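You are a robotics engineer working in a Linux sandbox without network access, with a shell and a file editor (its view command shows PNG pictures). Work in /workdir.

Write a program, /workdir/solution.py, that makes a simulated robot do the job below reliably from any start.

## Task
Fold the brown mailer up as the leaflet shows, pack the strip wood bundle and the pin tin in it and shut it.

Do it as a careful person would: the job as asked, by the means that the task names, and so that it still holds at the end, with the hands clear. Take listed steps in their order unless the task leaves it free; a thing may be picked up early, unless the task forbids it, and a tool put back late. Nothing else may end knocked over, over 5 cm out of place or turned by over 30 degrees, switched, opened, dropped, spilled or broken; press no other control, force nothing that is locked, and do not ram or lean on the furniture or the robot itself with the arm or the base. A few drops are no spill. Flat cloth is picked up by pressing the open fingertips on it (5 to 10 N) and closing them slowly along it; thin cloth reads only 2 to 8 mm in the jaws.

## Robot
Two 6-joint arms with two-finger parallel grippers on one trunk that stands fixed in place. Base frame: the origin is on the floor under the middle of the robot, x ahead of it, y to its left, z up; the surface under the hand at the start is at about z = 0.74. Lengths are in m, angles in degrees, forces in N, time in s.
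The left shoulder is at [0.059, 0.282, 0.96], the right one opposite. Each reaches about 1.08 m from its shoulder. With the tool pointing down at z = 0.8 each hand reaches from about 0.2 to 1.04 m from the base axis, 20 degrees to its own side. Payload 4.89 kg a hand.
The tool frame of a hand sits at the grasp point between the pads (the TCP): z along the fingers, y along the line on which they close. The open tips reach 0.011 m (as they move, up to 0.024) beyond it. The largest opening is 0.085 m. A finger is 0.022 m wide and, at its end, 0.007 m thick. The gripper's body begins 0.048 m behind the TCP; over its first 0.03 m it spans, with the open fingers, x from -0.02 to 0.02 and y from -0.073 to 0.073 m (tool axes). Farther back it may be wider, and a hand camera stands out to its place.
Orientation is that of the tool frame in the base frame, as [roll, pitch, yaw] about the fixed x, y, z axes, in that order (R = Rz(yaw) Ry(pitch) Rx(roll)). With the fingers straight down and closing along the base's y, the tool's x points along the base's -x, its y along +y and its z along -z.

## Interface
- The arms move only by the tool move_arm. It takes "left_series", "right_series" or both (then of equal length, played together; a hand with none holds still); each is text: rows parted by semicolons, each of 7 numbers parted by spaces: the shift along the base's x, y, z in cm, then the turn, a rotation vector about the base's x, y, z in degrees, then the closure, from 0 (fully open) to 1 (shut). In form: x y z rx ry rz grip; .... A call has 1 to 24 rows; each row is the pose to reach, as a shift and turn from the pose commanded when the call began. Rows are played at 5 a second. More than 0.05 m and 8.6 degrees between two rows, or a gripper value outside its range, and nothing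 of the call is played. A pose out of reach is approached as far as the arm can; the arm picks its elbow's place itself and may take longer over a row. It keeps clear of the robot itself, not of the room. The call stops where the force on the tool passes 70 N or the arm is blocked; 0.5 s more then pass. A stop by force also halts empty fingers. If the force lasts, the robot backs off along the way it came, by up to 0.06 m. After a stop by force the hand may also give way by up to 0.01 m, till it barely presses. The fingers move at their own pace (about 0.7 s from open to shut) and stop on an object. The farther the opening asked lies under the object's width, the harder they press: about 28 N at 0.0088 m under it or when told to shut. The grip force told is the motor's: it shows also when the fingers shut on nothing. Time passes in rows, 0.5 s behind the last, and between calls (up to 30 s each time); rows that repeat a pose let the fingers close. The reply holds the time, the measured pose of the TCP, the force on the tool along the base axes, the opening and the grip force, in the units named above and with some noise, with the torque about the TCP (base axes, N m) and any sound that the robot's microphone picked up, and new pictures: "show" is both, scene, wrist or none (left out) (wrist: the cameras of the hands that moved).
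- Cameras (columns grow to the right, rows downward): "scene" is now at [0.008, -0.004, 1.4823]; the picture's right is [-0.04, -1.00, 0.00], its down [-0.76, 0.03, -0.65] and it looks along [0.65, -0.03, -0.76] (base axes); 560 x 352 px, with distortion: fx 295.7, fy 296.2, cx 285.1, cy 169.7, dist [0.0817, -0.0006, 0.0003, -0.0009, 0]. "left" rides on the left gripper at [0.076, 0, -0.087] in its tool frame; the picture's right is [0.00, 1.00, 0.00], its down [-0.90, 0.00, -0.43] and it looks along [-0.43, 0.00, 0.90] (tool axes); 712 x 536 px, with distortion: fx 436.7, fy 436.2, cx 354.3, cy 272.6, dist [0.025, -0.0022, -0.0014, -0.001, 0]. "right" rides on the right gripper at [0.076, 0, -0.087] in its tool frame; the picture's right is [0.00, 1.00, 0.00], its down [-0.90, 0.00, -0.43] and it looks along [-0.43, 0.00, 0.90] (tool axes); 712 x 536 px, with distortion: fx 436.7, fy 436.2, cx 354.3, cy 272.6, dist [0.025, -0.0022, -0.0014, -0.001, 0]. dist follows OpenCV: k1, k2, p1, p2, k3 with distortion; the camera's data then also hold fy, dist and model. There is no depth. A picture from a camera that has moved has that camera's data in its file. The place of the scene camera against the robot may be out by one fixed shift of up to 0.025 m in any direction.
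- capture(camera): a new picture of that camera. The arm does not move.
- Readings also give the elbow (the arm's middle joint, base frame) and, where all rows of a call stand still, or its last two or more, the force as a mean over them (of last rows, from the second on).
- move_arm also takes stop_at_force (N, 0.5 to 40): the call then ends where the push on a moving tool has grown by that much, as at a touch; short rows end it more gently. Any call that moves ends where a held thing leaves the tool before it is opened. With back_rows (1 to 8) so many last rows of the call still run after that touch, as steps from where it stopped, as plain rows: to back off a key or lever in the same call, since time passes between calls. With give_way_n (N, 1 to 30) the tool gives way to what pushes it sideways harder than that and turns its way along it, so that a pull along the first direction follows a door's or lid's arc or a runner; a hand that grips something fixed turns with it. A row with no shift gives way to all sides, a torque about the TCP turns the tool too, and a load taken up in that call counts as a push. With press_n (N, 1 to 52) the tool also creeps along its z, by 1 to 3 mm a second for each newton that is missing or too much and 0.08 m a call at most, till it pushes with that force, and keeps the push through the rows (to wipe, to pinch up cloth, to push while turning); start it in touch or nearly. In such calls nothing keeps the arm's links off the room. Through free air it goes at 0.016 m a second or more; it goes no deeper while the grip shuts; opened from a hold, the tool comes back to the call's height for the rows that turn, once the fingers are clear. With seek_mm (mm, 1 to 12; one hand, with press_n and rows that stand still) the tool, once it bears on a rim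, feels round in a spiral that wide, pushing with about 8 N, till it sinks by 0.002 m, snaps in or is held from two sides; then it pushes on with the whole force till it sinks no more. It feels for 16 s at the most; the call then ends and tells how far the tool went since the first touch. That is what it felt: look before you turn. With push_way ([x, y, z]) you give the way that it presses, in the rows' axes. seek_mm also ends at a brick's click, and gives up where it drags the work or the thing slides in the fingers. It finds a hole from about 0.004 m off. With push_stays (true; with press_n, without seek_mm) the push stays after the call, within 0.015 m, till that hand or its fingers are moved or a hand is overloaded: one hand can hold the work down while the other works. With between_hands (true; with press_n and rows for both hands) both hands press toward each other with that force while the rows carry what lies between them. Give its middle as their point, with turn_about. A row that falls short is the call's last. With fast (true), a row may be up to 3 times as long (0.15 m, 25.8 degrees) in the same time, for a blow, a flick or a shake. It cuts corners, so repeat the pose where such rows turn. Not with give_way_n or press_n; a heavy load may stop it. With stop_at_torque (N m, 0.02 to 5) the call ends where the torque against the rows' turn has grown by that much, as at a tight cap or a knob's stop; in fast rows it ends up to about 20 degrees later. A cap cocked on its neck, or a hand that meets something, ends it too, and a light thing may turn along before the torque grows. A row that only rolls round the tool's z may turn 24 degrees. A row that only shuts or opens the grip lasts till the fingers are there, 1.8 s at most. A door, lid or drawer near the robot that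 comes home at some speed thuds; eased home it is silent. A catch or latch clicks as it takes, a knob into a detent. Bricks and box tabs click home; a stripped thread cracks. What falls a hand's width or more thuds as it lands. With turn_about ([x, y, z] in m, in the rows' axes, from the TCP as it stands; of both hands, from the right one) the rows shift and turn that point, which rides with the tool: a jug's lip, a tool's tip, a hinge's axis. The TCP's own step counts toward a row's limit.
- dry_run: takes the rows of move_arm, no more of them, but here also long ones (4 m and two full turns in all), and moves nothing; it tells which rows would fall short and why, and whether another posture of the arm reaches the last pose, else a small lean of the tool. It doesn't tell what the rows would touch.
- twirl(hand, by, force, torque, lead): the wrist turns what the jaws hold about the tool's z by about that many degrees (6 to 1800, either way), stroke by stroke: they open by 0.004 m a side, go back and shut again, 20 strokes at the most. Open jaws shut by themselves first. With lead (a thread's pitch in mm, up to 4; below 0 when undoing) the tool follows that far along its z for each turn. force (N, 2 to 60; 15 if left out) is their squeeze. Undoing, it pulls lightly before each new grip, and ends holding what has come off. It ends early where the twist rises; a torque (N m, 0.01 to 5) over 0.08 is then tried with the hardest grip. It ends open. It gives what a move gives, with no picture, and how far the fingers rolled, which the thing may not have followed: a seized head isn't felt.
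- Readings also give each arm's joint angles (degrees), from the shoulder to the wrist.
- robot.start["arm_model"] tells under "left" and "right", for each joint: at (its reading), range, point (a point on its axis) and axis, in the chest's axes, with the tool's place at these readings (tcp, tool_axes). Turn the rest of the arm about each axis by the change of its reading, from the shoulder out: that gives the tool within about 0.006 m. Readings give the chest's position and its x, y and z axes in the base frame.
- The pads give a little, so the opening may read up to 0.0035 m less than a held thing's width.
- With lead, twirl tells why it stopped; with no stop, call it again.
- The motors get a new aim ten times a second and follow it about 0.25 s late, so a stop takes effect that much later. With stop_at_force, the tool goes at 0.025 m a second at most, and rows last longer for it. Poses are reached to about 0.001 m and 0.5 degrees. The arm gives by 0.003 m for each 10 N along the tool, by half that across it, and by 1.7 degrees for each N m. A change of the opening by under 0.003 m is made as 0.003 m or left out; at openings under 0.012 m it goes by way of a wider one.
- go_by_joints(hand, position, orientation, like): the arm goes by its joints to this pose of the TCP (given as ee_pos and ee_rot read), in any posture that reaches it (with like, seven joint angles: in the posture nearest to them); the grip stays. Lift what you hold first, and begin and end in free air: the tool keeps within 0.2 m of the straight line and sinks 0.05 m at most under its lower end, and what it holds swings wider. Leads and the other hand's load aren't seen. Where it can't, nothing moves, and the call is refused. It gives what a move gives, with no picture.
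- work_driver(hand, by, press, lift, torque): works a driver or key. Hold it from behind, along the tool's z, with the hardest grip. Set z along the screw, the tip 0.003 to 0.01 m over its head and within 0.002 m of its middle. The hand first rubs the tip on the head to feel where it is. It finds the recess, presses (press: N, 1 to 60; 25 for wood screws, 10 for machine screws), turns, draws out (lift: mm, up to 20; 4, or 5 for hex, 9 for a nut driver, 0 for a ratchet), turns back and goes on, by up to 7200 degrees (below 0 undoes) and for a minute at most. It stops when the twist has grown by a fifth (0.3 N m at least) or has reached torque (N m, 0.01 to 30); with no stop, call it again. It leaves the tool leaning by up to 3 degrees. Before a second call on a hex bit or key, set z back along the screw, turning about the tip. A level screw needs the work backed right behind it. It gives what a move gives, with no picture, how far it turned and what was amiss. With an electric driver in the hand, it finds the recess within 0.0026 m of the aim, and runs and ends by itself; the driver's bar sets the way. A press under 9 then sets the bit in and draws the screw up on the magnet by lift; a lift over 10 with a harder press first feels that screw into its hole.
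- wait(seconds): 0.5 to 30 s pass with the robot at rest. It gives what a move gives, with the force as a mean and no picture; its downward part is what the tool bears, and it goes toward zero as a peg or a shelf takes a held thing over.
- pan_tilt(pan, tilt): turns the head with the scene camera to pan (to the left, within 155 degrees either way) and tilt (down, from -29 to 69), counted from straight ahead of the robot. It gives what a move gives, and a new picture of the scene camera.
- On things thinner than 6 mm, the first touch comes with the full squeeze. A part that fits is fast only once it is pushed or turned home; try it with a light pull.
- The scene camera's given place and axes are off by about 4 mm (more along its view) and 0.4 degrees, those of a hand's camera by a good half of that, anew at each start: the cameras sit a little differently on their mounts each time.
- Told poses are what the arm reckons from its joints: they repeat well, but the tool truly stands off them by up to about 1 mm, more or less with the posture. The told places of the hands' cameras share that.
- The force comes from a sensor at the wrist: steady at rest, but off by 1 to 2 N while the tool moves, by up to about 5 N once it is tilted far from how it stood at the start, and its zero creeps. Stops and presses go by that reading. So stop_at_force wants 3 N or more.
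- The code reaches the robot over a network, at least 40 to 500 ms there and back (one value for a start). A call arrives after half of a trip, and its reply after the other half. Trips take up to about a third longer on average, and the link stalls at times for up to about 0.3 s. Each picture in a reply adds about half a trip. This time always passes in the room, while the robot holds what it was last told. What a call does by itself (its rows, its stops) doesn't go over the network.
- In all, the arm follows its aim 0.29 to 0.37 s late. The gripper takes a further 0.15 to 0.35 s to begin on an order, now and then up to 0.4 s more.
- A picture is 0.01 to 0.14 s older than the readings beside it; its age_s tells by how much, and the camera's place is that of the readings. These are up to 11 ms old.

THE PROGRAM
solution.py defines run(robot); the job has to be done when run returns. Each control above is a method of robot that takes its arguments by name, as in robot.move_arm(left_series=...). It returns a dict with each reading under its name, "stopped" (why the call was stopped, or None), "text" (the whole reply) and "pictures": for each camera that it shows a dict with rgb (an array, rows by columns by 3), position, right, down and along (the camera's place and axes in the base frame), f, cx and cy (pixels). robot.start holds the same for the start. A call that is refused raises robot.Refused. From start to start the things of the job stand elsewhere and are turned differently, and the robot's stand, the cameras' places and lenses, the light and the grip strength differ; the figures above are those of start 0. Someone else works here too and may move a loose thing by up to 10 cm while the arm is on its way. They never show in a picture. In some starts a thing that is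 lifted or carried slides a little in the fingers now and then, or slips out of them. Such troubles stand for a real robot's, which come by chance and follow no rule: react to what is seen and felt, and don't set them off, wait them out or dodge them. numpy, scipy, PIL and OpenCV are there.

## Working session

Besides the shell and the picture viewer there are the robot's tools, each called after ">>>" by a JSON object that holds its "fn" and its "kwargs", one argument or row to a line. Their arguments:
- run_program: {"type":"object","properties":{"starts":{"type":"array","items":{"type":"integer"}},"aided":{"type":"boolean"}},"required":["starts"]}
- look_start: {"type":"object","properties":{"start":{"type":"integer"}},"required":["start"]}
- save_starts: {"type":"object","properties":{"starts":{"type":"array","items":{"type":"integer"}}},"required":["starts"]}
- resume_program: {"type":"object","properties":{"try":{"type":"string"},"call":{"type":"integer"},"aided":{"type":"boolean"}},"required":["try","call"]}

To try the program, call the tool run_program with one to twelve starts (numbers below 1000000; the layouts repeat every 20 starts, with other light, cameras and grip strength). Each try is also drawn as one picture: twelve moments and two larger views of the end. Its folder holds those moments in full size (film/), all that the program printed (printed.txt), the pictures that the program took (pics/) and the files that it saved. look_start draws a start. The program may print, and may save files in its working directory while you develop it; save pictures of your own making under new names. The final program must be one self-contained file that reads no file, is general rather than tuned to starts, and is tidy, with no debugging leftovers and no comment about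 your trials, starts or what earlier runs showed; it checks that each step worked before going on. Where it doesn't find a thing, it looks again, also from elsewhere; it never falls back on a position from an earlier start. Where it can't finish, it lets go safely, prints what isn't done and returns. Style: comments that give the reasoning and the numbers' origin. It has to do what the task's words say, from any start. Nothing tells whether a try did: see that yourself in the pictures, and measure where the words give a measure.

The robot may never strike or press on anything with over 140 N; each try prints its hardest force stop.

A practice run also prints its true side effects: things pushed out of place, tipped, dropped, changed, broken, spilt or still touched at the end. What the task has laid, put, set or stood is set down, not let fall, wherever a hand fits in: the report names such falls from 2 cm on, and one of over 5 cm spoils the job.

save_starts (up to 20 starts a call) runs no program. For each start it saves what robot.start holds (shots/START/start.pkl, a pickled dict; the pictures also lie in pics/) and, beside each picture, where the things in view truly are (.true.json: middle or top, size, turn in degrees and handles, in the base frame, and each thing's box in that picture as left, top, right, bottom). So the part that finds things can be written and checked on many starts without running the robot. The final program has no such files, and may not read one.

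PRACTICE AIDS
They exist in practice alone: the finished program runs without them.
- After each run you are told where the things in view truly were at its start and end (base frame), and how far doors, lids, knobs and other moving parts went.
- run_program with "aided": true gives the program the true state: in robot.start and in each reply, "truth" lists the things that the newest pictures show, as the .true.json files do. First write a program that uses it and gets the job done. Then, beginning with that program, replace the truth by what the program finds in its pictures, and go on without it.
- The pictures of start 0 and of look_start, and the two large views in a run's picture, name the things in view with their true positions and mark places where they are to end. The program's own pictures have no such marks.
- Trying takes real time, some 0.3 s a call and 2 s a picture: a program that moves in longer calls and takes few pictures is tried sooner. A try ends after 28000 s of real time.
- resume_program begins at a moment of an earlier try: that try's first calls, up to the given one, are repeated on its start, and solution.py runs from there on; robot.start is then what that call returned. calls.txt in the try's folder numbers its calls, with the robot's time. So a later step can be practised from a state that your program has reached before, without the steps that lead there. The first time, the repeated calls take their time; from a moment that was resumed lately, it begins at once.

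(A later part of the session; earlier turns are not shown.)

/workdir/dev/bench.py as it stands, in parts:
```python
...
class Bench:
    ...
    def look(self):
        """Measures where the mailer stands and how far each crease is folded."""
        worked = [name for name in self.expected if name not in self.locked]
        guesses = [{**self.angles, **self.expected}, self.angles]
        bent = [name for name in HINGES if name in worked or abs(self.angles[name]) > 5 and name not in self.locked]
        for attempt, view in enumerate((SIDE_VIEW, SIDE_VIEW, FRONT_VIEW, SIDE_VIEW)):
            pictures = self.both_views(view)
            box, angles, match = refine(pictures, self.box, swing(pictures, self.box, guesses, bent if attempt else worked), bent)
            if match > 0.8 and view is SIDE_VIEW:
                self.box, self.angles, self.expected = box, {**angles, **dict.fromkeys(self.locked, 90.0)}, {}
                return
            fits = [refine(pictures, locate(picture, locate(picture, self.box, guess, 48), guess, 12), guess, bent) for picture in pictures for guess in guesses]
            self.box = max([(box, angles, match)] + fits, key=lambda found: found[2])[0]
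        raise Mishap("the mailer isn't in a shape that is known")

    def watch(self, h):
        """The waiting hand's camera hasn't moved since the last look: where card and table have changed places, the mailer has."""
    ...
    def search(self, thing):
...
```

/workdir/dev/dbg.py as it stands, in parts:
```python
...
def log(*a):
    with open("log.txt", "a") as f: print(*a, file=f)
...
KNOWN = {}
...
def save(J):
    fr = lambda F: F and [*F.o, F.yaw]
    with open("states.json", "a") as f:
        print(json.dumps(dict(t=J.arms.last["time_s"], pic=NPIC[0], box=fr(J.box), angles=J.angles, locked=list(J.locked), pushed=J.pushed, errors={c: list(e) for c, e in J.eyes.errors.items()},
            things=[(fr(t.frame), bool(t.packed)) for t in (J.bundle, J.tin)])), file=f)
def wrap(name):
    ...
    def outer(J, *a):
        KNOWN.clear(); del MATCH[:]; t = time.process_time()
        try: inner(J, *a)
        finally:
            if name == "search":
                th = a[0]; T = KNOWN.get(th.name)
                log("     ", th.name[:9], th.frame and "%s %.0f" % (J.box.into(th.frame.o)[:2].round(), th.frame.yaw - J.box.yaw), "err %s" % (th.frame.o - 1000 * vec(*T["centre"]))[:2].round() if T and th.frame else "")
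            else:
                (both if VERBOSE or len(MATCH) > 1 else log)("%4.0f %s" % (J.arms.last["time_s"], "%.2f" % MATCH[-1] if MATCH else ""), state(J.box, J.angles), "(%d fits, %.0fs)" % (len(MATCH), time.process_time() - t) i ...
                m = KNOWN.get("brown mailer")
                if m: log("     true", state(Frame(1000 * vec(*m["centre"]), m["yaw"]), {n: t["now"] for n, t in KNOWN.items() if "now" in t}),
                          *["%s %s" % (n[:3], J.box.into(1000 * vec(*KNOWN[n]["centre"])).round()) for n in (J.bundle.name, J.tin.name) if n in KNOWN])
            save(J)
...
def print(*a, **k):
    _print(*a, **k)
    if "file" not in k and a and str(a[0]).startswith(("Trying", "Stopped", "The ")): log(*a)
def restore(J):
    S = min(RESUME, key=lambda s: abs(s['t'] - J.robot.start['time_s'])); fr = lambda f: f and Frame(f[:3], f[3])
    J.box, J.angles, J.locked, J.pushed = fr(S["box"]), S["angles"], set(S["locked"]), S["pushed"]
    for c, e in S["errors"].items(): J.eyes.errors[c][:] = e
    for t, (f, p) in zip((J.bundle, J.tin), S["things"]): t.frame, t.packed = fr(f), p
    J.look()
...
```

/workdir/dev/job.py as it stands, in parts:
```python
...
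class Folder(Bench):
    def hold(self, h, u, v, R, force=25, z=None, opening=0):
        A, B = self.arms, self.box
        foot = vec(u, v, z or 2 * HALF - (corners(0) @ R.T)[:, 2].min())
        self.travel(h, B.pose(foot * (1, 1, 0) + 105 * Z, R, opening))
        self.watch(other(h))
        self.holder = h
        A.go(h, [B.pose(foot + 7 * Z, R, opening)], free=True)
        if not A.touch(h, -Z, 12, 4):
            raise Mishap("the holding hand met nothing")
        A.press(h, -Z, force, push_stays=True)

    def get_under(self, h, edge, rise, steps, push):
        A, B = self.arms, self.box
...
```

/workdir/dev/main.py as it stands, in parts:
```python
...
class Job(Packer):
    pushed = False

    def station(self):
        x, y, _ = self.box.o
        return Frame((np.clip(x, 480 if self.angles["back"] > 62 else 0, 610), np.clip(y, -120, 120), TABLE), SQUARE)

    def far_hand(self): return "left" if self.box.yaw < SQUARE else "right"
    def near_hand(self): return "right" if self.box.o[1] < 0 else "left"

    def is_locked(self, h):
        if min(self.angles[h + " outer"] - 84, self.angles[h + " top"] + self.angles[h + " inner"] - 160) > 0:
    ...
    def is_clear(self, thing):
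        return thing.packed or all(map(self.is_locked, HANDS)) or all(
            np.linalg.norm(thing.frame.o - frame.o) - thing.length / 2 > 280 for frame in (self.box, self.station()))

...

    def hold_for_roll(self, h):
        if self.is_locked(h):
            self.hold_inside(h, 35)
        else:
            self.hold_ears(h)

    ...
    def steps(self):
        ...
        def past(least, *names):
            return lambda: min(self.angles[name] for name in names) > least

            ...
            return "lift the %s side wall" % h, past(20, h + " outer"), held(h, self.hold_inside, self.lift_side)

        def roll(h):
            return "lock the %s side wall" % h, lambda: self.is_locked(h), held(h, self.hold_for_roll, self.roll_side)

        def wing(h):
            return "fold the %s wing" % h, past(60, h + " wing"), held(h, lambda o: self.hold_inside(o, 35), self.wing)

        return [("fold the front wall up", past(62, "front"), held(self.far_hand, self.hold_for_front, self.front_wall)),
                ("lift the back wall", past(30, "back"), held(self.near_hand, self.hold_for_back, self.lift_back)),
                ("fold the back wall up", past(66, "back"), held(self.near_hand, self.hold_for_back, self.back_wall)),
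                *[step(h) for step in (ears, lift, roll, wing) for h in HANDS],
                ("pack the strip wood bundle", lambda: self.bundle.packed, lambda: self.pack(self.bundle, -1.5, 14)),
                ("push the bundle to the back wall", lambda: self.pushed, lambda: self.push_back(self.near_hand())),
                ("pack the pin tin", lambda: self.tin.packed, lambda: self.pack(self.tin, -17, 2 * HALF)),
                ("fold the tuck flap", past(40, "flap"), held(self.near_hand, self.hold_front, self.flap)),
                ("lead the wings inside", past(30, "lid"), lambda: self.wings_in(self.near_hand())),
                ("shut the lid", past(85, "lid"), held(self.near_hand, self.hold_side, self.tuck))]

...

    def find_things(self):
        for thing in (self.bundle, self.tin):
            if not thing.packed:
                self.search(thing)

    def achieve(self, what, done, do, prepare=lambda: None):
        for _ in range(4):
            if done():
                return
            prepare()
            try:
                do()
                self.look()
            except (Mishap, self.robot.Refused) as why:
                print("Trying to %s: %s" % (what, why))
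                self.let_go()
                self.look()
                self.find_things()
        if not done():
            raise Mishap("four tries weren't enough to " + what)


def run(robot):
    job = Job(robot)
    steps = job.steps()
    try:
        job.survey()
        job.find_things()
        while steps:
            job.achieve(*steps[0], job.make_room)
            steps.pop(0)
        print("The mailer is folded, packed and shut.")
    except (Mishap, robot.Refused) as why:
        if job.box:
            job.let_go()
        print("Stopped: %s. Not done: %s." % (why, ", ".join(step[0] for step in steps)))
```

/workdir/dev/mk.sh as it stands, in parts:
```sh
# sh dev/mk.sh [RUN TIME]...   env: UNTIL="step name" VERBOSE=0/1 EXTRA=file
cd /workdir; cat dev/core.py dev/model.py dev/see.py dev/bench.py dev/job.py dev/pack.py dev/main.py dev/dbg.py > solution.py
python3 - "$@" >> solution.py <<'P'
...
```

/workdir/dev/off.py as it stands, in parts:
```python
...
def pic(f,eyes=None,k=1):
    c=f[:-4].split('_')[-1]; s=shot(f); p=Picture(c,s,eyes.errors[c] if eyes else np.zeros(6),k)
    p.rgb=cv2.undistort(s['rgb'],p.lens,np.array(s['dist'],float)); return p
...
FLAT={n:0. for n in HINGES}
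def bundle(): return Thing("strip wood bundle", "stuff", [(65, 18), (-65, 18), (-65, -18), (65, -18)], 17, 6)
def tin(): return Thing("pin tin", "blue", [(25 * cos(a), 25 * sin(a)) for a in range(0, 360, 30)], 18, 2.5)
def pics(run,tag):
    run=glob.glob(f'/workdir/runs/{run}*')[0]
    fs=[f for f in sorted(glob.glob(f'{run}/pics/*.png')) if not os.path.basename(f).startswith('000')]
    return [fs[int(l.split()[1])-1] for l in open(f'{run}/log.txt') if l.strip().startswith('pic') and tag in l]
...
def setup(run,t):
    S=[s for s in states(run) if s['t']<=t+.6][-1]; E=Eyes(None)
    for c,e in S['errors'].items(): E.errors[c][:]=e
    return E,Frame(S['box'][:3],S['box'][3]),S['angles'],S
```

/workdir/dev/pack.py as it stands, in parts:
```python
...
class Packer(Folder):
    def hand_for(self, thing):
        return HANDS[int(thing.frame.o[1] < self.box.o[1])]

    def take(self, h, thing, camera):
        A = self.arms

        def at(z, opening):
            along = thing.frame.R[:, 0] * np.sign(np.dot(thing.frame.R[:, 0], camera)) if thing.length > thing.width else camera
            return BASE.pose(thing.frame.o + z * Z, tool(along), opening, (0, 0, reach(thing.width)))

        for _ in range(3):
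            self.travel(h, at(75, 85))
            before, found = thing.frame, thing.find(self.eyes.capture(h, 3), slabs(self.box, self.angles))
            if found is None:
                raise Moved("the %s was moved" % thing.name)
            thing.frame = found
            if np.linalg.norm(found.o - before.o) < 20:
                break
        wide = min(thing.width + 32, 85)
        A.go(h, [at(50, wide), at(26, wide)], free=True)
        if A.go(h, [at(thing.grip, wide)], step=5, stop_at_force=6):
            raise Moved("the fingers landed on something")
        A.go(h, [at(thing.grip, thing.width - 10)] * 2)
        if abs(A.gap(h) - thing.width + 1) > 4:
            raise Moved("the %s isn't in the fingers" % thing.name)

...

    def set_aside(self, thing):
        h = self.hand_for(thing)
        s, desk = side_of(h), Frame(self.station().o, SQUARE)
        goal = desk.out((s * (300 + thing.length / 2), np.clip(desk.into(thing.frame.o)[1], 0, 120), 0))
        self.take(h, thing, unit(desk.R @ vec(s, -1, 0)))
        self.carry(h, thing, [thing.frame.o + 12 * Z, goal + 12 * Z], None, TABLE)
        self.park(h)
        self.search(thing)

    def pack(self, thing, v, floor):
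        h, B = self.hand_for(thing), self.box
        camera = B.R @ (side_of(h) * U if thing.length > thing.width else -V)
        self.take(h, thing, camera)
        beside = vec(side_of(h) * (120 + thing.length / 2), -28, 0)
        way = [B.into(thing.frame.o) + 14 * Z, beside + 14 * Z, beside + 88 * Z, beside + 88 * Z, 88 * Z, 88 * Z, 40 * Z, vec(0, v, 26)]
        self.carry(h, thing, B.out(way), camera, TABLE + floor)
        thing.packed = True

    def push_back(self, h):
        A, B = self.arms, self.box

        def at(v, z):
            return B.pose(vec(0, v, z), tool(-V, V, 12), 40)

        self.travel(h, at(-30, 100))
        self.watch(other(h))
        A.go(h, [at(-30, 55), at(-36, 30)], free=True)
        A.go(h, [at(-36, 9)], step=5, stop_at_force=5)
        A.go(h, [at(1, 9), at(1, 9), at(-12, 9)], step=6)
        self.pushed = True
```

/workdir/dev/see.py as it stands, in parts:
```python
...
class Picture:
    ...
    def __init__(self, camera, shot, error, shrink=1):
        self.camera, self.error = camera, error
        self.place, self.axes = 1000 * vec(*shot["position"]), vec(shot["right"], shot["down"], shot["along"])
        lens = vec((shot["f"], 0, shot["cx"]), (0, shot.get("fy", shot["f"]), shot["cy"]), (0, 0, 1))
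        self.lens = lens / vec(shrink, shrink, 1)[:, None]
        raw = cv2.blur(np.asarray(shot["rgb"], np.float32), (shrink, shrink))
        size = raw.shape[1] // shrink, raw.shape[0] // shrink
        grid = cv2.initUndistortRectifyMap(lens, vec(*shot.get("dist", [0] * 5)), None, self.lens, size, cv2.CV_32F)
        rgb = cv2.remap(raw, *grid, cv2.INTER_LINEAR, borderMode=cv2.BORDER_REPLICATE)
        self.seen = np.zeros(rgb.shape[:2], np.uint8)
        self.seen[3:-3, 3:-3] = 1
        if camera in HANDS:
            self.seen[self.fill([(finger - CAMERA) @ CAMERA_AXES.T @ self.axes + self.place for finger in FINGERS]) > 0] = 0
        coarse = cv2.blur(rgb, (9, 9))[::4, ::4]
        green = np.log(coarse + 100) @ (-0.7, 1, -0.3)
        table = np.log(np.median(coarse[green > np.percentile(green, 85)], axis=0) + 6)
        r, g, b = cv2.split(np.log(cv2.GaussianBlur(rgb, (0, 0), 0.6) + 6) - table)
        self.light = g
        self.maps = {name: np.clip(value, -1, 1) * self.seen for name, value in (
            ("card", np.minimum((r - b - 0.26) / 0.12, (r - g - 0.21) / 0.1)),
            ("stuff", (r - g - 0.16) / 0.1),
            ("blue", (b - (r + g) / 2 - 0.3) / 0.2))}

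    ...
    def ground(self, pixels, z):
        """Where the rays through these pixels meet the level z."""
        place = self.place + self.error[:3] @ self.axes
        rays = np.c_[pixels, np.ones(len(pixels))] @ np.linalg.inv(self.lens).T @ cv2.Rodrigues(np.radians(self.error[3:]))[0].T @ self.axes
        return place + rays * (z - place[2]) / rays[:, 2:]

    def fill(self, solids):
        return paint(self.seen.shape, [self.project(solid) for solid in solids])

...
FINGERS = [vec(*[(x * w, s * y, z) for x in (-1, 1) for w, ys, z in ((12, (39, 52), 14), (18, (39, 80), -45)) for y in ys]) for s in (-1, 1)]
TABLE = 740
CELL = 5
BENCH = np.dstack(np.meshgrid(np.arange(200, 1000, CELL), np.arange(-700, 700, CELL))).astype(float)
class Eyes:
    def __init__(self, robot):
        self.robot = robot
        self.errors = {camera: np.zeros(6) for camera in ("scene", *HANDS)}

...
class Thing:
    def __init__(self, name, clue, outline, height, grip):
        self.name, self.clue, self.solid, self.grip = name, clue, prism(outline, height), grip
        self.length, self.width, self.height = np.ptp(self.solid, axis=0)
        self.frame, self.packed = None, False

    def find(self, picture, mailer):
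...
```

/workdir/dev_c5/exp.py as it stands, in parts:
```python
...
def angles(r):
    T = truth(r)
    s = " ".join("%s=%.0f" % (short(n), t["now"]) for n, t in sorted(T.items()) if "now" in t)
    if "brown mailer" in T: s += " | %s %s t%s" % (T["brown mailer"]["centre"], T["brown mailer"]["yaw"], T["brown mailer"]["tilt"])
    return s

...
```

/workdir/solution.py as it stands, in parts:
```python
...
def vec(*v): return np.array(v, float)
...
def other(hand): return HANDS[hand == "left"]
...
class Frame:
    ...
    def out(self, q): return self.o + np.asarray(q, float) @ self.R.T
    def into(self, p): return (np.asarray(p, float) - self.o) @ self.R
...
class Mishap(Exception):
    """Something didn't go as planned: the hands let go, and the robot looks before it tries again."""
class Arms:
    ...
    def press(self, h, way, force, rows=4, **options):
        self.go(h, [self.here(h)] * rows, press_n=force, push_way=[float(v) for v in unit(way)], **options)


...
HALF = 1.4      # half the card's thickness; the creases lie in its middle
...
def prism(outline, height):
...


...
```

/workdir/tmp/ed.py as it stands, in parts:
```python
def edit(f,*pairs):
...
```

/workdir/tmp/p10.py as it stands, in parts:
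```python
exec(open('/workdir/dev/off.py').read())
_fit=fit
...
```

View /workdir/tmp/a.png

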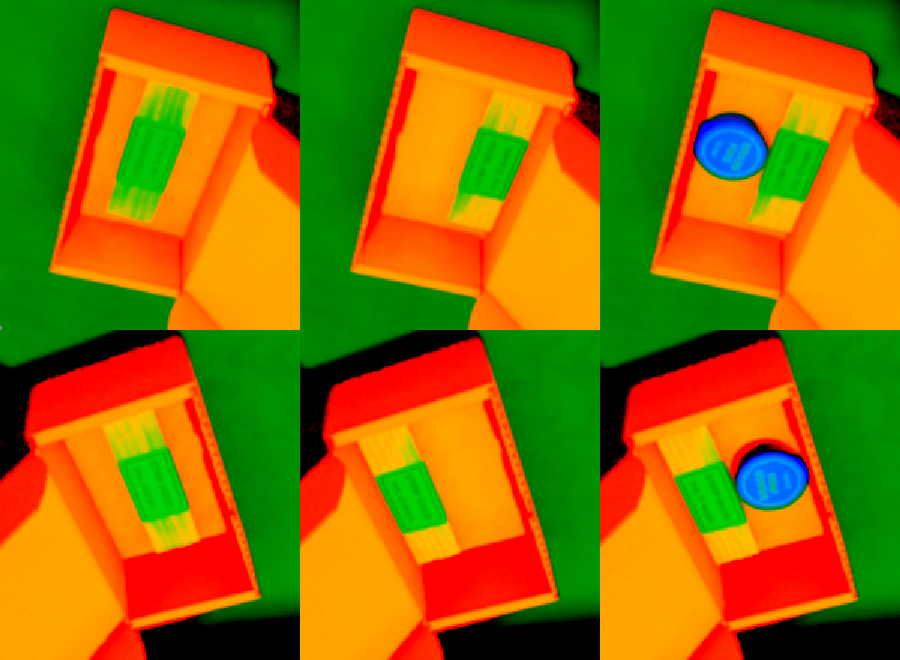

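```bash
cd /workdir && cp -r dev dev_c6 && cat tmp/ed.py && python3 - <<'P'
exec(open('tmp/ed.py').read())
edit('dev/see.py',
('''            ("blue", (b - (r + g) / 2 - 0.3) / 0.2))}''','''            ("blue", (b - (r + g) / 2 - 0.3) / 0.2),
            ("pale", np.minimum((0.24 - np.abs(r - b)) / 0.1, (g + 0.6) / 0.2)))}'''),
('''    def __init__(self, name, clue, outline, height, grip):
        self.name, self.clue, self.solid, self.grip = name, clue, prism(outline, height), grip
        self.length, self.width, self.height = np.ptp(self.solid, axis=0)
        self.frame, self.packed = None, False
''','''    def __init__(self, name, clue, mark, outline, height, grip):
        self.name, self.clue, self.mark, self.solid, self.grip = name, clue, mark, prism(outline, height), grip
        self.length, self.width, self.height = np.ptp(self.solid, axis=0)
        self.frame, self.lifted = None, False

    def inside(self, pictures, box):
        """Where in the box frame the thing's mark is, if two pictures show it below the rim; else None."""
        rays = []
        for picture in pictures:
            mask = picture.fill([box.out(MOUTH)]) * (picture.maps[self.mark] > 0)
            mask = cv2.morphologyEx(cv2.morphologyEx(mask, cv2.MORPH_CLOSE, np.ones((3, 3))), cv2.MORPH_OPEN, np.ones((7, 7)))
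            if mask.sum() < 200:
                return None
            middle = np.argwhere(mask).mean(0)[None, ::-1]
            rays.append([box.into(picture.ground(middle, box.o[2] + z)[0]) for z in range(10, 100)])
        first, second = np.array(rays)
        place = ((first + second) / 2)[np.linalg.norm(first - second, axis=1).argmin()]
        return place if place[2] < 55 else None
'''),
('''TABLE = 740
''','''MOUTH = prism([(86, 48), (-86, 48), (-86, -48), (86, -48)], 60)[1::2]
TABLE = 740
'''))
edit('dev/bench.py',
('"strip wood bundle", "stuff", ','"strip wood bundle", "stuff", "pale", '),('"pin tin", "blue", ','"pin tin", "blue", "blue", '),
('''            self.box = max([(box, angles, match)] + fits, key=lambda found: found[2])[0]
''','''            box, _, match = max([(box, angles, match)] + fits, key=lambda found: found[2])
            if match > 0.5:
                self.box = box
'''))
edit('dev/off.py',('"stuff", ','"stuff", "pale", '),('"pin tin", "blue", ','"pin tin", "blue", "blue", '))
edit('dev/job.py',
('''            raise Mishap("the holding hand met nothing")
        A.press(h, -Z, force, push_stays=True)
''','''            raise Mishap("the holding hand met nothing")
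        A.press(h, -Z, force, push_stays=True)
        self.watch(other(h))
'''))
edit('dev/pack.py',
('''    def set_aside(self, thing):
        h = self.hand_for(thing)
''','''    def set_aside(self, thing):
        self.search(thing)
        h = self.hand_for(thing)
'''),
('''        h, B = self.hand_for(thing), self.box
''','''        self.search(thing)
        h, B = self.hand_for(thing), self.box
'''),
('''        self.take(h, thing, camera)
        beside''','''        self.take(h, thing, camera)
        self.watch(other(h))
        thing.lifted = True
        beside'''),
('''        thing.packed = True
''',''),
('''        self.pushed = True
''',''),
('''    def take(self''','''    def packed(self, thing):
        """Where the last look showed the thing in the box, or None."""
        return thing.inside(self.pictures.values(), self.box) if thing.lifted else None

    def take(self'''))
edit('dev/main.py',
('''    pushed = False

''',''),
('return thing.packed or all(map','return all(map'),
('''                ("pack the strip wood bundle", lambda: self.bundle.packed, lambda: self.pack(self.bundle, -1.5, 14)),
                ("push the bundle to the back wall", lambda: self.pushed, lambda: self.push_back(self.near_hand())),
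                ("pack the pin tin", lambda: self.tin.packed, lambda: self.pack(self.tin, -17, 2 * HALF)),
''','''                pack(self.bundle, -1.5, 14),
                ("push the bundle to the back wall", self.has_room, lambda: self.push_back(self.near_hand())),
                pack(self.tin, -17, 2 * HALF),
'''),
('''        return [("fold the front''','''        def pack(thing, v, floor):
            return "pack the " + thing.name, lambda: self.packed(thing) is not None, lambda: self.pack(thing, v, floor)

        return [("fold the front'''),
('''    def hold_for_roll''','''    def has_room(self):
        place = self.packed(self.bundle)
        return place is not None and place[1] > 22

    def hold_for_roll'''),
('past(85, "lid")','past(78, "lid")'),
('''    def find_things(self):
        for thing in (self.bundle, self.tin):
            if not thing.packed:
                self.search(thing)

''',''),
('''                self.look()
                self.find_things()
''','''                self.look()
'''),
('''        job.find_things()
''','''        job.search(job.bundle)
        job.search(job.tin)
'''))
edit('dev/dbg.py',('pushed=J.pushed, ',''),('bool(t.packed)','bool(t.lifted)'),('J.box, J.angles, J.locked, J.pushed = fr(S["box"]), S["angles"], set(S["locked"]), S["pushed"]','J.box, J.angles, J.locked = fr(S["box"]), S["angles"], set(S["locked"])'),('t.frame, t.packed = fr(f), p','t.frame, t.lifted = fr(f), p'),
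('''                m = KNOWN.get("brown mailer")''','''                if J.bundle.lifted and J.angles["lid"] < 0: log("     inside", *[p if p is None else p.round() for p in map(J.packed, (J.bundle, J.tin))])
                m = KNOWN.get("brown mailer")'''))
P
python3 - <<'P'
exec(open('/workdir/dev/off.py').read())
fs=pics('047','both_views')
E,B,a,S=setup('047',560)
for i in range(0,10,2):
    ps=[pic(f,E) for f in fs[i:i+2]]
    print(i,bundle().inside(ps,B),tin().inside(ps,B))
P
sh dev/mk.sh; wc -l solution.py
```

```text
def edit(f,*pairs):
    s=open('/workdir/dev/'+f).read()
    for a,b in pairs:
        assert s.count(a)==1,(a,s.count(a)); s=s.replace(a,b)
    open('/workdir/dev/'+f,'w').write(s)
1223 solution.pyTraceback (most recent call last):
  File "<stdin>", line 2, in <module>
  File "<string>", line 2, in edit
FileNotFoundError: [Errno 2] No such file or directory: '/workdir/dev/dev/see.py'
Traceback (most recent call last):
  File "<stdin>", line 6, in <module>
AttributeError: 'Thing' object has no attribute 'inside'
```

```bash
cd /workdir && cat > tmp/ed.py <<'P'
import os
def edit(f,*pairs):
    f='/workdir/dev/'+os.path.basename(f)
    s=open(f).read()
    for a,b in pairs:
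        assert s.count(a)==1,(a,s.count(a)); s=s.replace(a,b)
    open(f,'w').write(s)
P
cat > tmp/e1.py <<'P'
exec(open('/workdir/tmp/ed.py').read())
edit('dev/see.py',
('''            ("blue", (b - (r + g) / 2 - 0.3) / 0.2))}''','''            ("blue", (b - (r + g) / 2 - 0.3) / 0.2),
            ("pale", np.minimum((0.24 - np.abs(r - b)) / 0.1, (g + 0.6) / 0.2)))}'''),
('''    def __init__(self, name, clue, outline, height, grip):
        self.name, self.clue, self.solid, self.grip = name, clue, prism(outline, height), grip
        self.length, self.width, self.height = np.ptp(self.solid, axis=0)
        self.frame, self.packed = None, False
''','''    def __init__(self, name, clue, mark, outline, height, grip):
        self.name, self.clue, self.mark, self.solid, self.grip = name, clue, mark, prism(outline, height), grip
        self.length, self.width, self.height = np.ptp(self.solid, axis=0)
        self.frame, self.lifted = None, False

    def inside(self, pictures, box):
        """Where in the box frame the thing's mark is, if two pictures show it below the rim; else None."""
        rays = []
        for picture in pictures:
            mask = picture.fill([box.out(MOUTH)]) * (picture.maps[self.mark] > 0)
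            mask = cv2.morphologyEx(cv2.morphologyEx(mask, cv2.MORPH_CLOSE, np.ones((3, 3))), cv2.MORPH_OPEN, np.ones((7, 7)))
            if mask.sum() < 200:
                return None
            middle = np.argwhere(mask).mean(0)[None, ::-1]
            rays.append([box.into(picture.ground(middle, box.o[2] + z)[0]) for z in range(10, 100)])
        first, second = np.array(rays)
        place = ((first + second) / 2)[np.linalg.norm(first - second, axis=1).argmin()]
        return place if place[2] < 55 else None
'''),
('''TABLE = 740
''','''MOUTH = vec((86, 48, 60), (-86, 48, 60), (-86, -48, 60), (86, -48, 60))
TABLE = 740
'''))
edit('dev/bench.py',
('"strip wood bundle", "stuff", ','"strip wood bundle", "stuff", "pale", '),('"pin tin", "blue", ','"pin tin", "blue", "blue", '),
('''            self.box = max([(box, angles, match)] + fits, key=lambda found: found[2])[0]
''','''            box, _, match = max([(box, angles, match)] + fits, key=lambda found: found[2])
            if match > 0.5:
                self.box = box
'''))
edit('dev/off.py',('"stuff", ','"stuff", "pale", '),('"pin tin", "blue", ','"pin tin", "blue", "blue", '))
edit('dev/job.py',
('''            raise Mishap("the holding hand met nothing")
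        A.press(h, -Z, force, push_stays=True)
''','''            raise Mishap("the holding hand met nothing")
        A.press(h, -Z, force, push_stays=True)
        self.watch(other(h))
'''))
edit('dev/pack.py',
('''    def set_aside(self, thing):
        h = self.hand_for(thing)
''','''    def set_aside(self, thing):
        self.search(thing)
        h = self.hand_for(thing)
'''),
('''        h, B = self.hand_for(thing), self.box
''','''        self.search(thing)
        h, B = self.hand_for(thing), self.box
'''),
('''        self.take(h, thing, camera)
        beside''','''        self.take(h, thing, camera)
        self.watch(other(h))
        thing.lifted = True
        beside'''),
('''        thing.packed = True
''',''),
('''        self.pushed = True
''',''),
('''    def take(self''','''    def packed(self, thing):
        """Where the last look showed the thing in the box, or None."""
        return thing.inside(self.pictures.values(), self.box) if thing.lifted else None

    def take(self'''))
edit('dev/main.py',
('''    pushed = False

''',''),
('return thing.packed or all(map','return all(map'),
('''                ("pack the strip wood bundle", lambda: self.bundle.packed, lambda: self.pack(self.bundle, -1.5, 14)),
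                ("push the bundle to the back wall", lambda: self.pushed, lambda: self.push_back(self.near_hand())),
                ("pack the pin tin", lambda: self.tin.packed, lambda: self.pack(self.tin, -17, 2 * HALF)),
''','''                pack(self.bundle, -1.5, 14),
                ("push the bundle to the back wall", self.has_room, lambda: self.push_back(self.near_hand())),
                pack(self.tin, -17, 2 * HALF),
'''),
('''        return [("fold the front''','''        def pack(thing, v, floor):
            return "pack the " + thing.name, lambda: self.packed(thing) is not None, lambda: self.pack(thing, v, floor)

        return [("fold the front'''),
('''    def hold_for_roll''','''    def has_room(self):
        place = self.packed(self.bundle)
        return place is not None and place[1] > 22

    def hold_for_roll'''),
('past(85, "lid")','past(78, "lid")'),
('''    def find_things(self):
        for thing in (self.bundle, self.tin):
            if not thing.packed:
                self.search(thing)

''',''),
('''                self.look()
                self.find_things()
''','''                self.look()
'''),
('''        job.find_things()
''','''        job.search(job.bundle)
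        job.search(job.tin)
'''))
edit('dev/dbg.py',('pushed=J.pushed, ',''),('bool(t.packed)','bool(t.lifted)'),('J.box, J.angles, J.locked, J.pushed = fr(S["box"]), S["angles"], set(S["locked"]), S["pushed"]','J.box, J.angles, J.locked = fr(S["box"]), S["angles"], set(S["locked"])'),('t.frame, t.packed = fr(f), p','t.frame, t.lifted = fr(f), p'),
('''                m = KNOWN.get("brown mailer")''','''                if J.bundle.lifted and J.angles["lid"] < 0: log("     inside", *[p if p is None else p.round() for p in map(J.packed, (J.bundle, J.tin))])
                m = KNOWN.get("brown mailer")'''))
P
python3 tmp/e1.py
python3 - <<'P'
exec(open('/workdir/dev/off.py').read())
fs=pics('047','both_views')
E,B,a,S=setup('047',560)
for i in range(0,10,2):
    ps=[pic(f,E) for f in fs[i:i+2]]
    print(i,bundle().inside(ps,B),tin().inside(ps,B))
P
sh dev/mk.sh; wc -l solution.py
```

```text
0 None None
2 [-1.36951794 -2.45477891 17.        ] None
4 [-0.47128721 30.01913308 18.        ] None
6 [-0.23437327 29.39392384 18.        ] [ -1.24093342 -16.6874636   15.        ]
8 [ 1.80015045 19.09368465 36.        ] [ -1.15542469 -16.36091419  15.        ]
1249 solution.py
```

>>> {"fn": "run_program", "kwargs": {
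  "starts": [20,14,21,22],
  "aided": true
}}

```text
start 20: the program ran to its end; ended at 574 s after 274 calls; force stops 0; side effects: none; picture: runs/048_start20/film.png
truly, at the start (base frame, m): brown mailer middle [0.615, 0.001, 0.741], turned -133.0 degrees; strip wood bundle middle [0.711, 0.258, 0.749], turned 72.0 degrees; brown mailer inside top [0.618, -0.002, 0.743], turned -133.0 degrees; pin tin middle [0.652, -0.357, 0.749], turned -101.0 degrees; brown mailer right lid wing middle [0.66, -0.188, 0.741], turned to 0.0 degrees (shut 90.0, open 0.0); brown mailer right back ear middle [0.594, -0.138, 0.741], turned to 0.0 degrees (shut 90.0, open 0.0); brown mailer right wall top middle [0.505, -0.116, 0.741], turned to -0.0 degrees (shut 90.0, open 0.0); brown mailer right inner wall middle [0.482, -0.14, 0.741], turned to -0.0 degrees (shut 90.0, open 0.0); brown mailer right outer wall middle [0.528, -0.091, 0.741], turned to -0.0 degrees (shut 90.0, open 0.0); brown mailer left inner wall middle [0.747, 0.142, 0.741], turned to -0.0 degrees (shut 90.0, open 0.0); brown mailer lid middle [0.733, -0.11, 0.741], turned to -0.0 degrees (shut 90.0, open 0.0); brown mailer left front ear middle [0.635, 0.14, 0.741], turned to -0.0 degrees (shut 90.0, open 0.0); brown mailer back wall middle [0.674, -0.055, 0.741], turned to -0.0 degrees (shut 90.0, open 0.0); brown mailer left wall top middle [0.725, 0.118, 0.741], turned to -0.0 degrees (shut 90.0, open 0.0); brown mailer left outer wall middle [0.701, 0.093, 0.741], turned to -0.0 degrees (shut 90.0, open 0.0); brown mailer tuck flap middle [0.789, -0.163, 0.741], turned to -0.0 degrees (shut 90.0, open 0.0)
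truly, at the end (base frame, m): brown mailer middle [0.616, -0.01, 0.741], turned -96.0 degrees; strip wood bundle middle [0.712, 0.405, 0.749], turned 71.0 degrees; brown mailer inside top [0.619, -0.01, 0.743], turned -96.0 degrees; pin tin middle [0.652, -0.357, 0.749], turned -101.0 degrees; brown mailer left inner wall middle [0.632, 0.142, 0.8], turned to 54.9 degrees (shut 90.0, open 0.0); brown mailer right lid wing middle [0.717, -0.129, 0.825], turned to -2.0 degrees (shut 90.0, open 0.0); brown mailer left lid wing middle [0.74, 0.084, 0.826], turned to 0.3 degrees (shut 90.0, open 0.0); brown mailer right front ear middle [0.568, -0.105, 0.774], turned to 70.0 degrees (shut 90.0, open 0.0); brown mailer right back ear middle [0.645, -0.116, 0.776], turned to 64.9 degrees (shut 90.0, open 0.0); brown mailer left wall top middle [0.633, 0.144, 0.768], turned to 19.2 degrees (shut 90.0, open 0.0); brown mailer left front ear middle [0.59, 0.094, 0.774], turned to 68.7 degrees (shut 90.0, open 0.0); brown mailer right inner wall middle [0.594, -0.202, 0.746], turned to 0.8 degrees (shut 90.0, open 0.0); brown mailer right wall top middle [0.598, -0.169, 0.744], turned to 0.8 degrees (shut 90.0, open 0.0); brown mailer left back ear middle [0.665, 0.08, 0.776], turned to 85.0 degrees (shut 90.0, open 0.0); brown mailer left outer wall middle [0.629, 0.113, 0.754], turned to 23.2 degrees (shut 90.0, open 0.0); brown mailer right outer wall middle [0.601, -0.136, 0.743], turned to 2.1 degrees (shut 90.0, open 0.0)
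truly, parts that move: brown mailer right lid wing turns from 90 (shut) to 0 (open) degrees: 0 at the start, -2 to 0.1 on the way, -2 at the end; brown mailer right back ear turns from 90 (shut) to 0 (open) degrees: 0 at the start, -78.4 to 159.8 on the way, 64.9 at the end; brown mailer right wall top turns from 90 (shut) to 0 (open) degrees: -0 at the start, -0 to 8.5 on the way, 0.8 at the end; brown mailer right inner wall turns from 90 (shut) to 0 (open) degrees: -0 at the start, -0 to 7.6 on the way, 0.8 at the end; brown mailer right outer wall turns from 90 (shut) to 0 (open) degrees: -0 at the start, -0 to 87 on the way, 2.1 at the end; brown mailer left inner wall turns from 90 (shut) to 0 (open) degrees: -0 at the start, -0 to 123.9 on the way, 54.9 at the end; brown mailer lid turns from 90 (shut) to 0 (open) degrees: -0 at the start, -78.3 to 13.2 on the way, -39.4 at the end; brown mailer left front ear turns from 90 (shut) to 0 (open) degrees: -0 at the start, -75.8 to 158.8 on the way, 68.7 at the end
 392 0.89 622,39,-89 W114/75 E90/90/83/87 L47/17/86 R0/1/1 G2/-1 LF-38/0 (6 fits, 8s)
 573 0.88 616,-10,-96 W79/71 E88/85/80/70 L24/-14/85 R1/1/1 G2/-2 LF-38/1 (6 fits, 8s)
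Stopped: four tries weren't enough to lock the left side wall. Not done: lock the left side wall, lock the right side wall, fold the left wing, fold the right wing, pack the strip wood bundle, push the bundle to the back wall, pack the pin tin, fold the tuck flap, lead the wings inside, shut the lid.

start 14: the program ran to its end; ended at 682 s after 337 calls; force stops 0; side effects: none; picture: runs/048_start14/film.png
truly, at the start (base frame, m): brown mailer middle [0.428, -0.046, 0.741], turned -94.0 degrees; strip wood bundle middle [0.559, 0.225, 0.749], turned -21.0 degrees; brown mailer inside top [0.432, -0.046, 0.743], turned -94.0 degrees; pin tin middle [0.482, -0.398, 0.749], turned -116.0 degrees; brown mailer left back ear middle [0.516, 0.064, 0.741], turned to 0.0 degrees (shut 90.0, open 0.0); brown mailer left lid wing middle [0.597, 0.05, 0.741], turned to 0.0 degrees (shut 90.0, open 0.0); brown mailer left wall top middle [0.439, 0.114, 0.741], turned to -0.0 degrees (shut 90.0, open 0.0); brown mailer left inner wall middle [0.441, 0.147, 0.741], turned to -0.0 degrees (shut 90.0, open 0.0); brown mailer left outer wall middle [0.436, 0.081, 0.741], turned to -0.0 degrees (shut 90.0, open 0.0); brown mailer back wall middle [0.51, -0.051, 0.741], turned to -0.0 degrees (shut 90.0, open 0.0); brown mailer lid middle [0.59, -0.057, 0.741], turned to -0.0 degrees (shut 90.0, open 0.0); brown mailer left front ear middle [0.355, 0.075, 0.741], turned to -0.0 degrees (shut 90.0, open 0.0); brown mailer tuck flap middle [0.666, -0.062, 0.741], turned to -0.0 degrees (shut 90.0, open 0.0); brown mailer right inner wall middle [0.414, -0.239, 0.741], turned to -0.0 degrees (shut 90.0, open 0.0); brown mailer right lid wing middle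 [0.582, -0.163, 0.741], turned to 0.0 degrees (shut 90.0, open 0.0); brown mailer right back ear middle [0.5, -0.166, 0.741], turned to 0.0 degrees (shut 90.0, open 0.0)
truly, at the end (base frame, m): brown mailer middle [0.488, -0.047, 0.741], turned -89.0 degrees; strip wood bundle middle [0.519, -0.048, 0.752], turned -89.0 degrees; brown mailer inside top [0.492, -0.047, 0.743], turned -89.0 degrees; pin tin middle [0.472, -0.048, 0.752], turned -116.0 degrees; brown mailer tuck flap middle [0.501, -0.047, 0.924], turned to 2.1 degrees (shut 90.0, open 0.0); brown mailer left lid wing middle [0.5, 0.04, 0.844], turned to 84.2 degrees (shut 90.0, open 0.0); brown mailer right lid wing middle [0.505, -0.134, 0.844], turned to 84.1 degrees (shut 90.0, open 0.0); brown mailer left wall top middle [0.485, 0.045, 0.803], turned to 83.5 degrees (shut 90.0, open 0.0); brown mailer right wall top middle [0.49, -0.14, 0.802], turned to 94.5 degrees (shut 90.0, open 0.0); brown mailer lid middle [0.524, -0.047, 0.85], turned to 15.4 degrees (shut 90.0, open 0.0); brown mailer left outer wall middle [0.485, 0.049, 0.772], turned to 89.6 degrees (shut 90.0, open 0.0); brown mailer right outer wall middle [0.49, -0.143, 0.772], turned to 89.6 degrees (shut 90.0, open 0.0); brown mailer left inner wall middle [0.485, 0.041, 0.774], turned to 95.8 degrees (shut 90.0, open 0.0); brown mailer right front ear middle [0.461, -0.141, 0.77], turned to 89.5 degrees (shut 90.0, open 0.0); brown mailer left front ear middle [0.457, 0.044, 0.77], turned to 89.5 degrees (shut 90.0, open 0.0); brown mailer right inner wall middle [0.49, -0.136, 0.772], turned to 84.8 degrees (shut 90.0, open 0.0)
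truly, parts that move: brown mailer left back ear turns from 90 (shut) to 0 (open) degrees: 0 at the start, -78.9 to 165.6 on the way, 89.5 at the end; brown mailer left lid wing turns from 90 (shut) to 0 (open) degrees: 0 at the start, 0 to 162.3 on the way, 84.2 at the end; brown mailer left wall top turns from 90 (shut) to 0 (open) degrees: -0 at the start, -0 to 83.7 on the way, 83.5 at the end; brown mailer left inner wall turns from 90 (shut) to 0 (open) degrees: -0 at the start, -0 to 110.7 on the way, 95.8 at the end; brown mailer left outer wall turns from 90 (shut) to 0 (open) degrees: -0 at the start, -0 to 90.4 on the way, 89.6 at the end; brown mailer back wall turns from 90 (shut) to 0 (open) degrees: -0 at the start, -0 to 161.6 on the way, 91.2 at the end; brown mailer lid turns from 90 (shut) to 0 (open) degrees: -0 at the start, -78.5 to 49.1 on the way, 15.4 at the end; brown mailer left front ear turns from 90 (shut) to 0 (open) degrees: -0 at the start, -77.4 to 159.1 on the way, 89.5 at the end
Stopped: four tries weren't enough to fold the tuck flap. Not done: fold the tuck flap, lead the wings inside, shut the lid.

start 21: the program ran to its end; ended at 697 s after 335 calls; force stops 0; side effects: none; picture: runs/048_start21/film.png
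truly, at the start (base frame, m): brown mailer middle [0.487, -0.027, 0.741], turned -107.0 degrees; strip wood bundle middle [0.497, 0.285, 0.749], turned -151.0 degrees; brown mailer inside top [0.491, -0.029, 0.743], turned -107.0 degrees; pin tin middle [0.54, -0.362, 0.749], turned -68.0 degrees; brown mailer left inner wall middle [0.544, 0.158, 0.741], turned to -0.0 degrees (shut 90.0, open 0.0); brown mailer left wall top middle [0.534, 0.126, 0.741], turned to -0.0 degrees (shut 90.0, open 0.0); brown mailer left back ear middle [0.598, 0.059, 0.741], turned to 0.0 degrees (shut 90.0, open 0.0); brown mailer right back ear middle [0.531, -0.161, 0.741], turned to 0.0 degrees (shut 90.0, open 0.0); brown mailer left lid wing middle [0.674, 0.027, 0.741], turned to 0.0 degrees (shut 90.0, open 0.0); brown mailer right wall top middle [0.44, -0.181, 0.741], turned to -0.0 degrees (shut 90.0, open 0.0); leaflet middle [0.881, 0.013, 0.873], turned -89.0 degrees; brown mailer right inner wall middle [0.431, -0.212, 0.741], turned to -0.0 degrees (shut 90.0, open 0.0); brown mailer right outer wall middle [0.45, -0.148, 0.741], turned to -0.0 degrees (shut 90.0, open 0.0); brown mailer right lid wing middle [0.611, -0.177, 0.741], turned to 0.0 degrees (shut 90.0, open 0.0); brown mailer left outer wall middle [0.524, 0.094, 0.741], turned to -0.0 degrees (shut 90.0, open 0.0); brown mailer back wall middle [0.566, -0.051, 0.741], turned to -0.0 degrees (shut 90.0, open 0.0)
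truly, at the end (base frame, m): brown mailer middle [0.499, -0.028, 0.741], turned -88.0 degrees; strip wood bundle middle [0.53, -0.026, 0.752], turned -88.0 degrees; brown mailer inside top [0.503, -0.028, 0.743], turned -88.0 degrees; pin tin middle [0.484, -0.028, 0.752], turned -68.0 degrees; brown mailer tuck flap middle [0.515, -0.028, 0.924], turned to -4.7 degrees (shut 90.0, open 0.0); brown mailer right lid wing middle [0.516, -0.114, 0.844], turned to 85.0 degrees (shut 90.0, open 0.0); brown mailer left lid wing middle [0.511, 0.059, 0.844], turned to 83.4 degrees (shut 90.0, open 0.0); brown mailer right wall top middle [0.501, -0.121, 0.802], turned to 94.2 degrees (shut 90.0, open 0.0); brown mailer left wall top middle [0.496, 0.064, 0.803], turned to 81.9 degrees (shut 90.0, open 0.0); brown mailer lid middle [0.535, -0.027, 0.85], turned to 15.7 degrees (shut 90.0, open 0.0); brown mailer right outer wall middle [0.502, -0.124, 0.772], turned to 89.6 degrees (shut 90.0, open 0.0); brown mailer right front ear middle [0.473, -0.122, 0.77], turned to 89.5 degrees (shut 90.0, open 0.0); brown mailer left outer wall middle [0.496, 0.068, 0.772], turned to 89.6 degrees (shut 90.0, open 0.0); brown mailer left inner wall middle [0.497, 0.061, 0.774], turned to 97.4 degrees (shut 90.0, open 0.0); brown mailer right inner wall middle [0.501, -0.117, 0.772], turned to 85.1 degrees (shut 90.0, open 0.0); brown mailer left front ear middle [0.468, 0.064, 0.77], turned to 89.5 degrees (shut 90.0, open 0.0)
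truly, parts that move: brown mailer left inner wall turns from 90 (shut) to 0 (open) degrees: -0 at the start, -0 to 110.9 on the way, 97.4 at the end; brown mailer left wall top turns from 90 (shut) to 0 (open) degrees: -0 at the start, -0 to 82.1 on the way, 81.9 at the end; brown mailer left back ear turns from 90 (shut) to 0 (open) degrees: 0 at the start, -78.5 to 163.7 on the way, 89.5 at the end; brown mailer right back ear turns from 90 (shut) to 0 (open) degrees: 0 at the start, -78.5 to 162.6 on the way, 89.5 at the end; brown mailer left lid wing turns from 90 (shut) to 0 (open) degrees: 0 at the start, 0 to 159.9 on the way, 83.4 at the end; brown mailer right wall top turns from 90 (shut) to 0 (open) degrees: -0 at the start, -0 to 98.7 on the way, 94.2 at the end; brown mailer right inner wall turns from 90 (shut) to 0 (open) degrees: -0 at the start, -0 to 110.4 on the way, 85.1 at the end; brown mailer right outer wall turns from 90 (shut) to 0 (open) degrees: -0 at the start, -0 to 90.4 on the way, 89.6 at the end
Stopped: four tries weren't enough to fold the tuck flap. Not done: fold the tuck flap, lead the wings inside, shut the lid.

start 22: the program ran to its end; ended at 727 s after 349 calls; force stops 0; side effects: none; picture: runs/048_start22/film.png
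truly, at the start (base frame, m): brown mailer middle [0.632, -0.118, 0.741], turned -107.0 degrees; strip wood bundle middle [0.672, 0.195, 0.749], turned -5.0 degrees; brown mailer inside top [0.636, -0.119, 0.743], turned -107.0 degrees; pin tin middle [0.699, -0.416, 0.749], turned -120.0 degrees; brown mailer left front ear middle [0.589, 0.016, 0.741], turned to -0.0 degrees (shut 90.0, open 0.0); brown mailer right back ear middle [0.675, -0.251, 0.741], turned to 0.0 degrees (shut 90.0, open 0.0); brown mailer right inner wall middle [0.575, -0.302, 0.741], turned to -0.0 degrees (shut 90.0, open 0.0); brown mailer right lid wing middle [0.756, -0.268, 0.741], turned to 0.0 degrees (shut 90.0, open 0.0); brown mailer left inner wall middle [0.689, 0.067, 0.741], turned to -0.0 degrees (shut 90.0, open 0.0); brown mailer right wall top middle [0.584, -0.271, 0.741], turned to -0.0 degrees (shut 90.0, open 0.0); brown mailer left wall top middle [0.679, 0.036, 0.741], turned to -0.0 degrees (shut 90.0, open 0.0); brown mailer left outer wall middle [0.669, 0.003, 0.741], turned to -0.0 degrees (shut 90.0, open 0.0); brown mailer right outer wall middle [0.594, -0.239, 0.741], turned to -0.0 degrees (shut 90.0, open 0.0); brown mailer front wall middle [0.554, -0.093, 0.741], turned to 0.0 degrees (shut 90.0, open 0.0); brown mailer right front ear middle [0.521, -0.204, 0.741], turned to -0.0 degrees (shut 90.0, open 0.0); brown mailer lid middle [0.787, -0.166, 0.741], turned to -0.0 degrees (shut 90.0, open 0.0)
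truly, at the end (base frame, m): brown mailer middle [0.619, -0.121, 0.741], turned -89.0 degrees; strip wood bundle middle [0.65, -0.121, 0.752], turned -89.0 degrees; brown mailer inside top [0.623, -0.121, 0.743], turned -89.0 degrees; pin tin middle [0.604, -0.121, 0.752], turned -121.0 degrees; brown mailer tuck flap middle [0.635, -0.121, 0.924], turned to -4.7 degrees (shut 90.0, open 0.0); brown mailer left lid wing middle [0.633, -0.035, 0.844], turned to 86.5 degrees (shut 90.0, open 0.0); brown mailer right lid wing middle [0.635, -0.207, 0.844], turned to 86.4 degrees (shut 90.0, open 0.0); brown mailer right wall top middle [0.621, -0.214, 0.802], turned to 94.6 degrees (shut 90.0, open 0.0); brown mailer left wall top middle [0.618, -0.029, 0.802], turned to 94.5 degrees (shut 90.0, open 0.0); brown mailer lid middle [0.655, -0.121, 0.85], turned to 15.7 degrees (shut 90.0, open 0.0); brown mailer right outer wall middle [0.621, -0.217, 0.772], turned to 89.6 degrees (shut 90.0, open 0.0); brown mailer left outer wall middle [0.618, -0.025, 0.772], turned to 89.6 degrees (shut 90.0, open 0.0); brown mailer right front ear middle [0.592, -0.214, 0.77], turned to 89.5 degrees (shut 90.0, open 0.0); brown mailer left front ear middle [0.589, -0.029, 0.77], turned to 89.5 degrees (shut 90.0, open 0.0); brown mailer right inner wall middle [0.621, -0.21, 0.772], turned to 84.7 degrees (shut 90.0, open 0.0); brown mailer left inner wall middle [0.618, -0.032, 0.772], turned to 84.8 degrees (shut 90.0, open 0.0)
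truly, parts that move: brown mailer left front ear turns from 90 (shut) to 0 (open) degrees: -0 at the start, -77.1 to 158.3 on the way, 89.5 at the end; brown mailer right back ear turns from 90 (shut) to 0 (open) degrees: 0 at the start, -78.4 to 159.7 on the way, 89.5 at the end; brown mailer right inner wall turns from 90 (shut) to 0 (open) degrees: -0 at the start, -0 to 109.6 on the way, 84.7 at the end; brown mailer right lid wing turns from 90 (shut) to 0 (open) degrees: 0 at the start, -3.2 to 165.6 on the way, 86.4 at the end; brown mailer left inner wall turns from 90 (shut) to 0 (open) degrees: -0 at the start, -0 to 110.8 on the way, 84.8 at the end; brown mailer right wall top turns from 90 (shut) to 0 (open) degrees: -0 at the start, -0 to 98.3 on the way, 94.6 at the end; brown mailer left wall top turns from 90 (shut) to 0 (open) degrees: -0 at the start, -0 to 99.1 on the way, 94.5 at the end; brown mailer left outer wall turns from 90 (shut) to 0 (open) degrees: -0 at the start, -0 to 90.4 on the way, 89.6 at the end
Stopped: four tries weren't enough to fold the tuck flap. Not done: fold the tuck flap, lead the wings inside, shut the lid.
```

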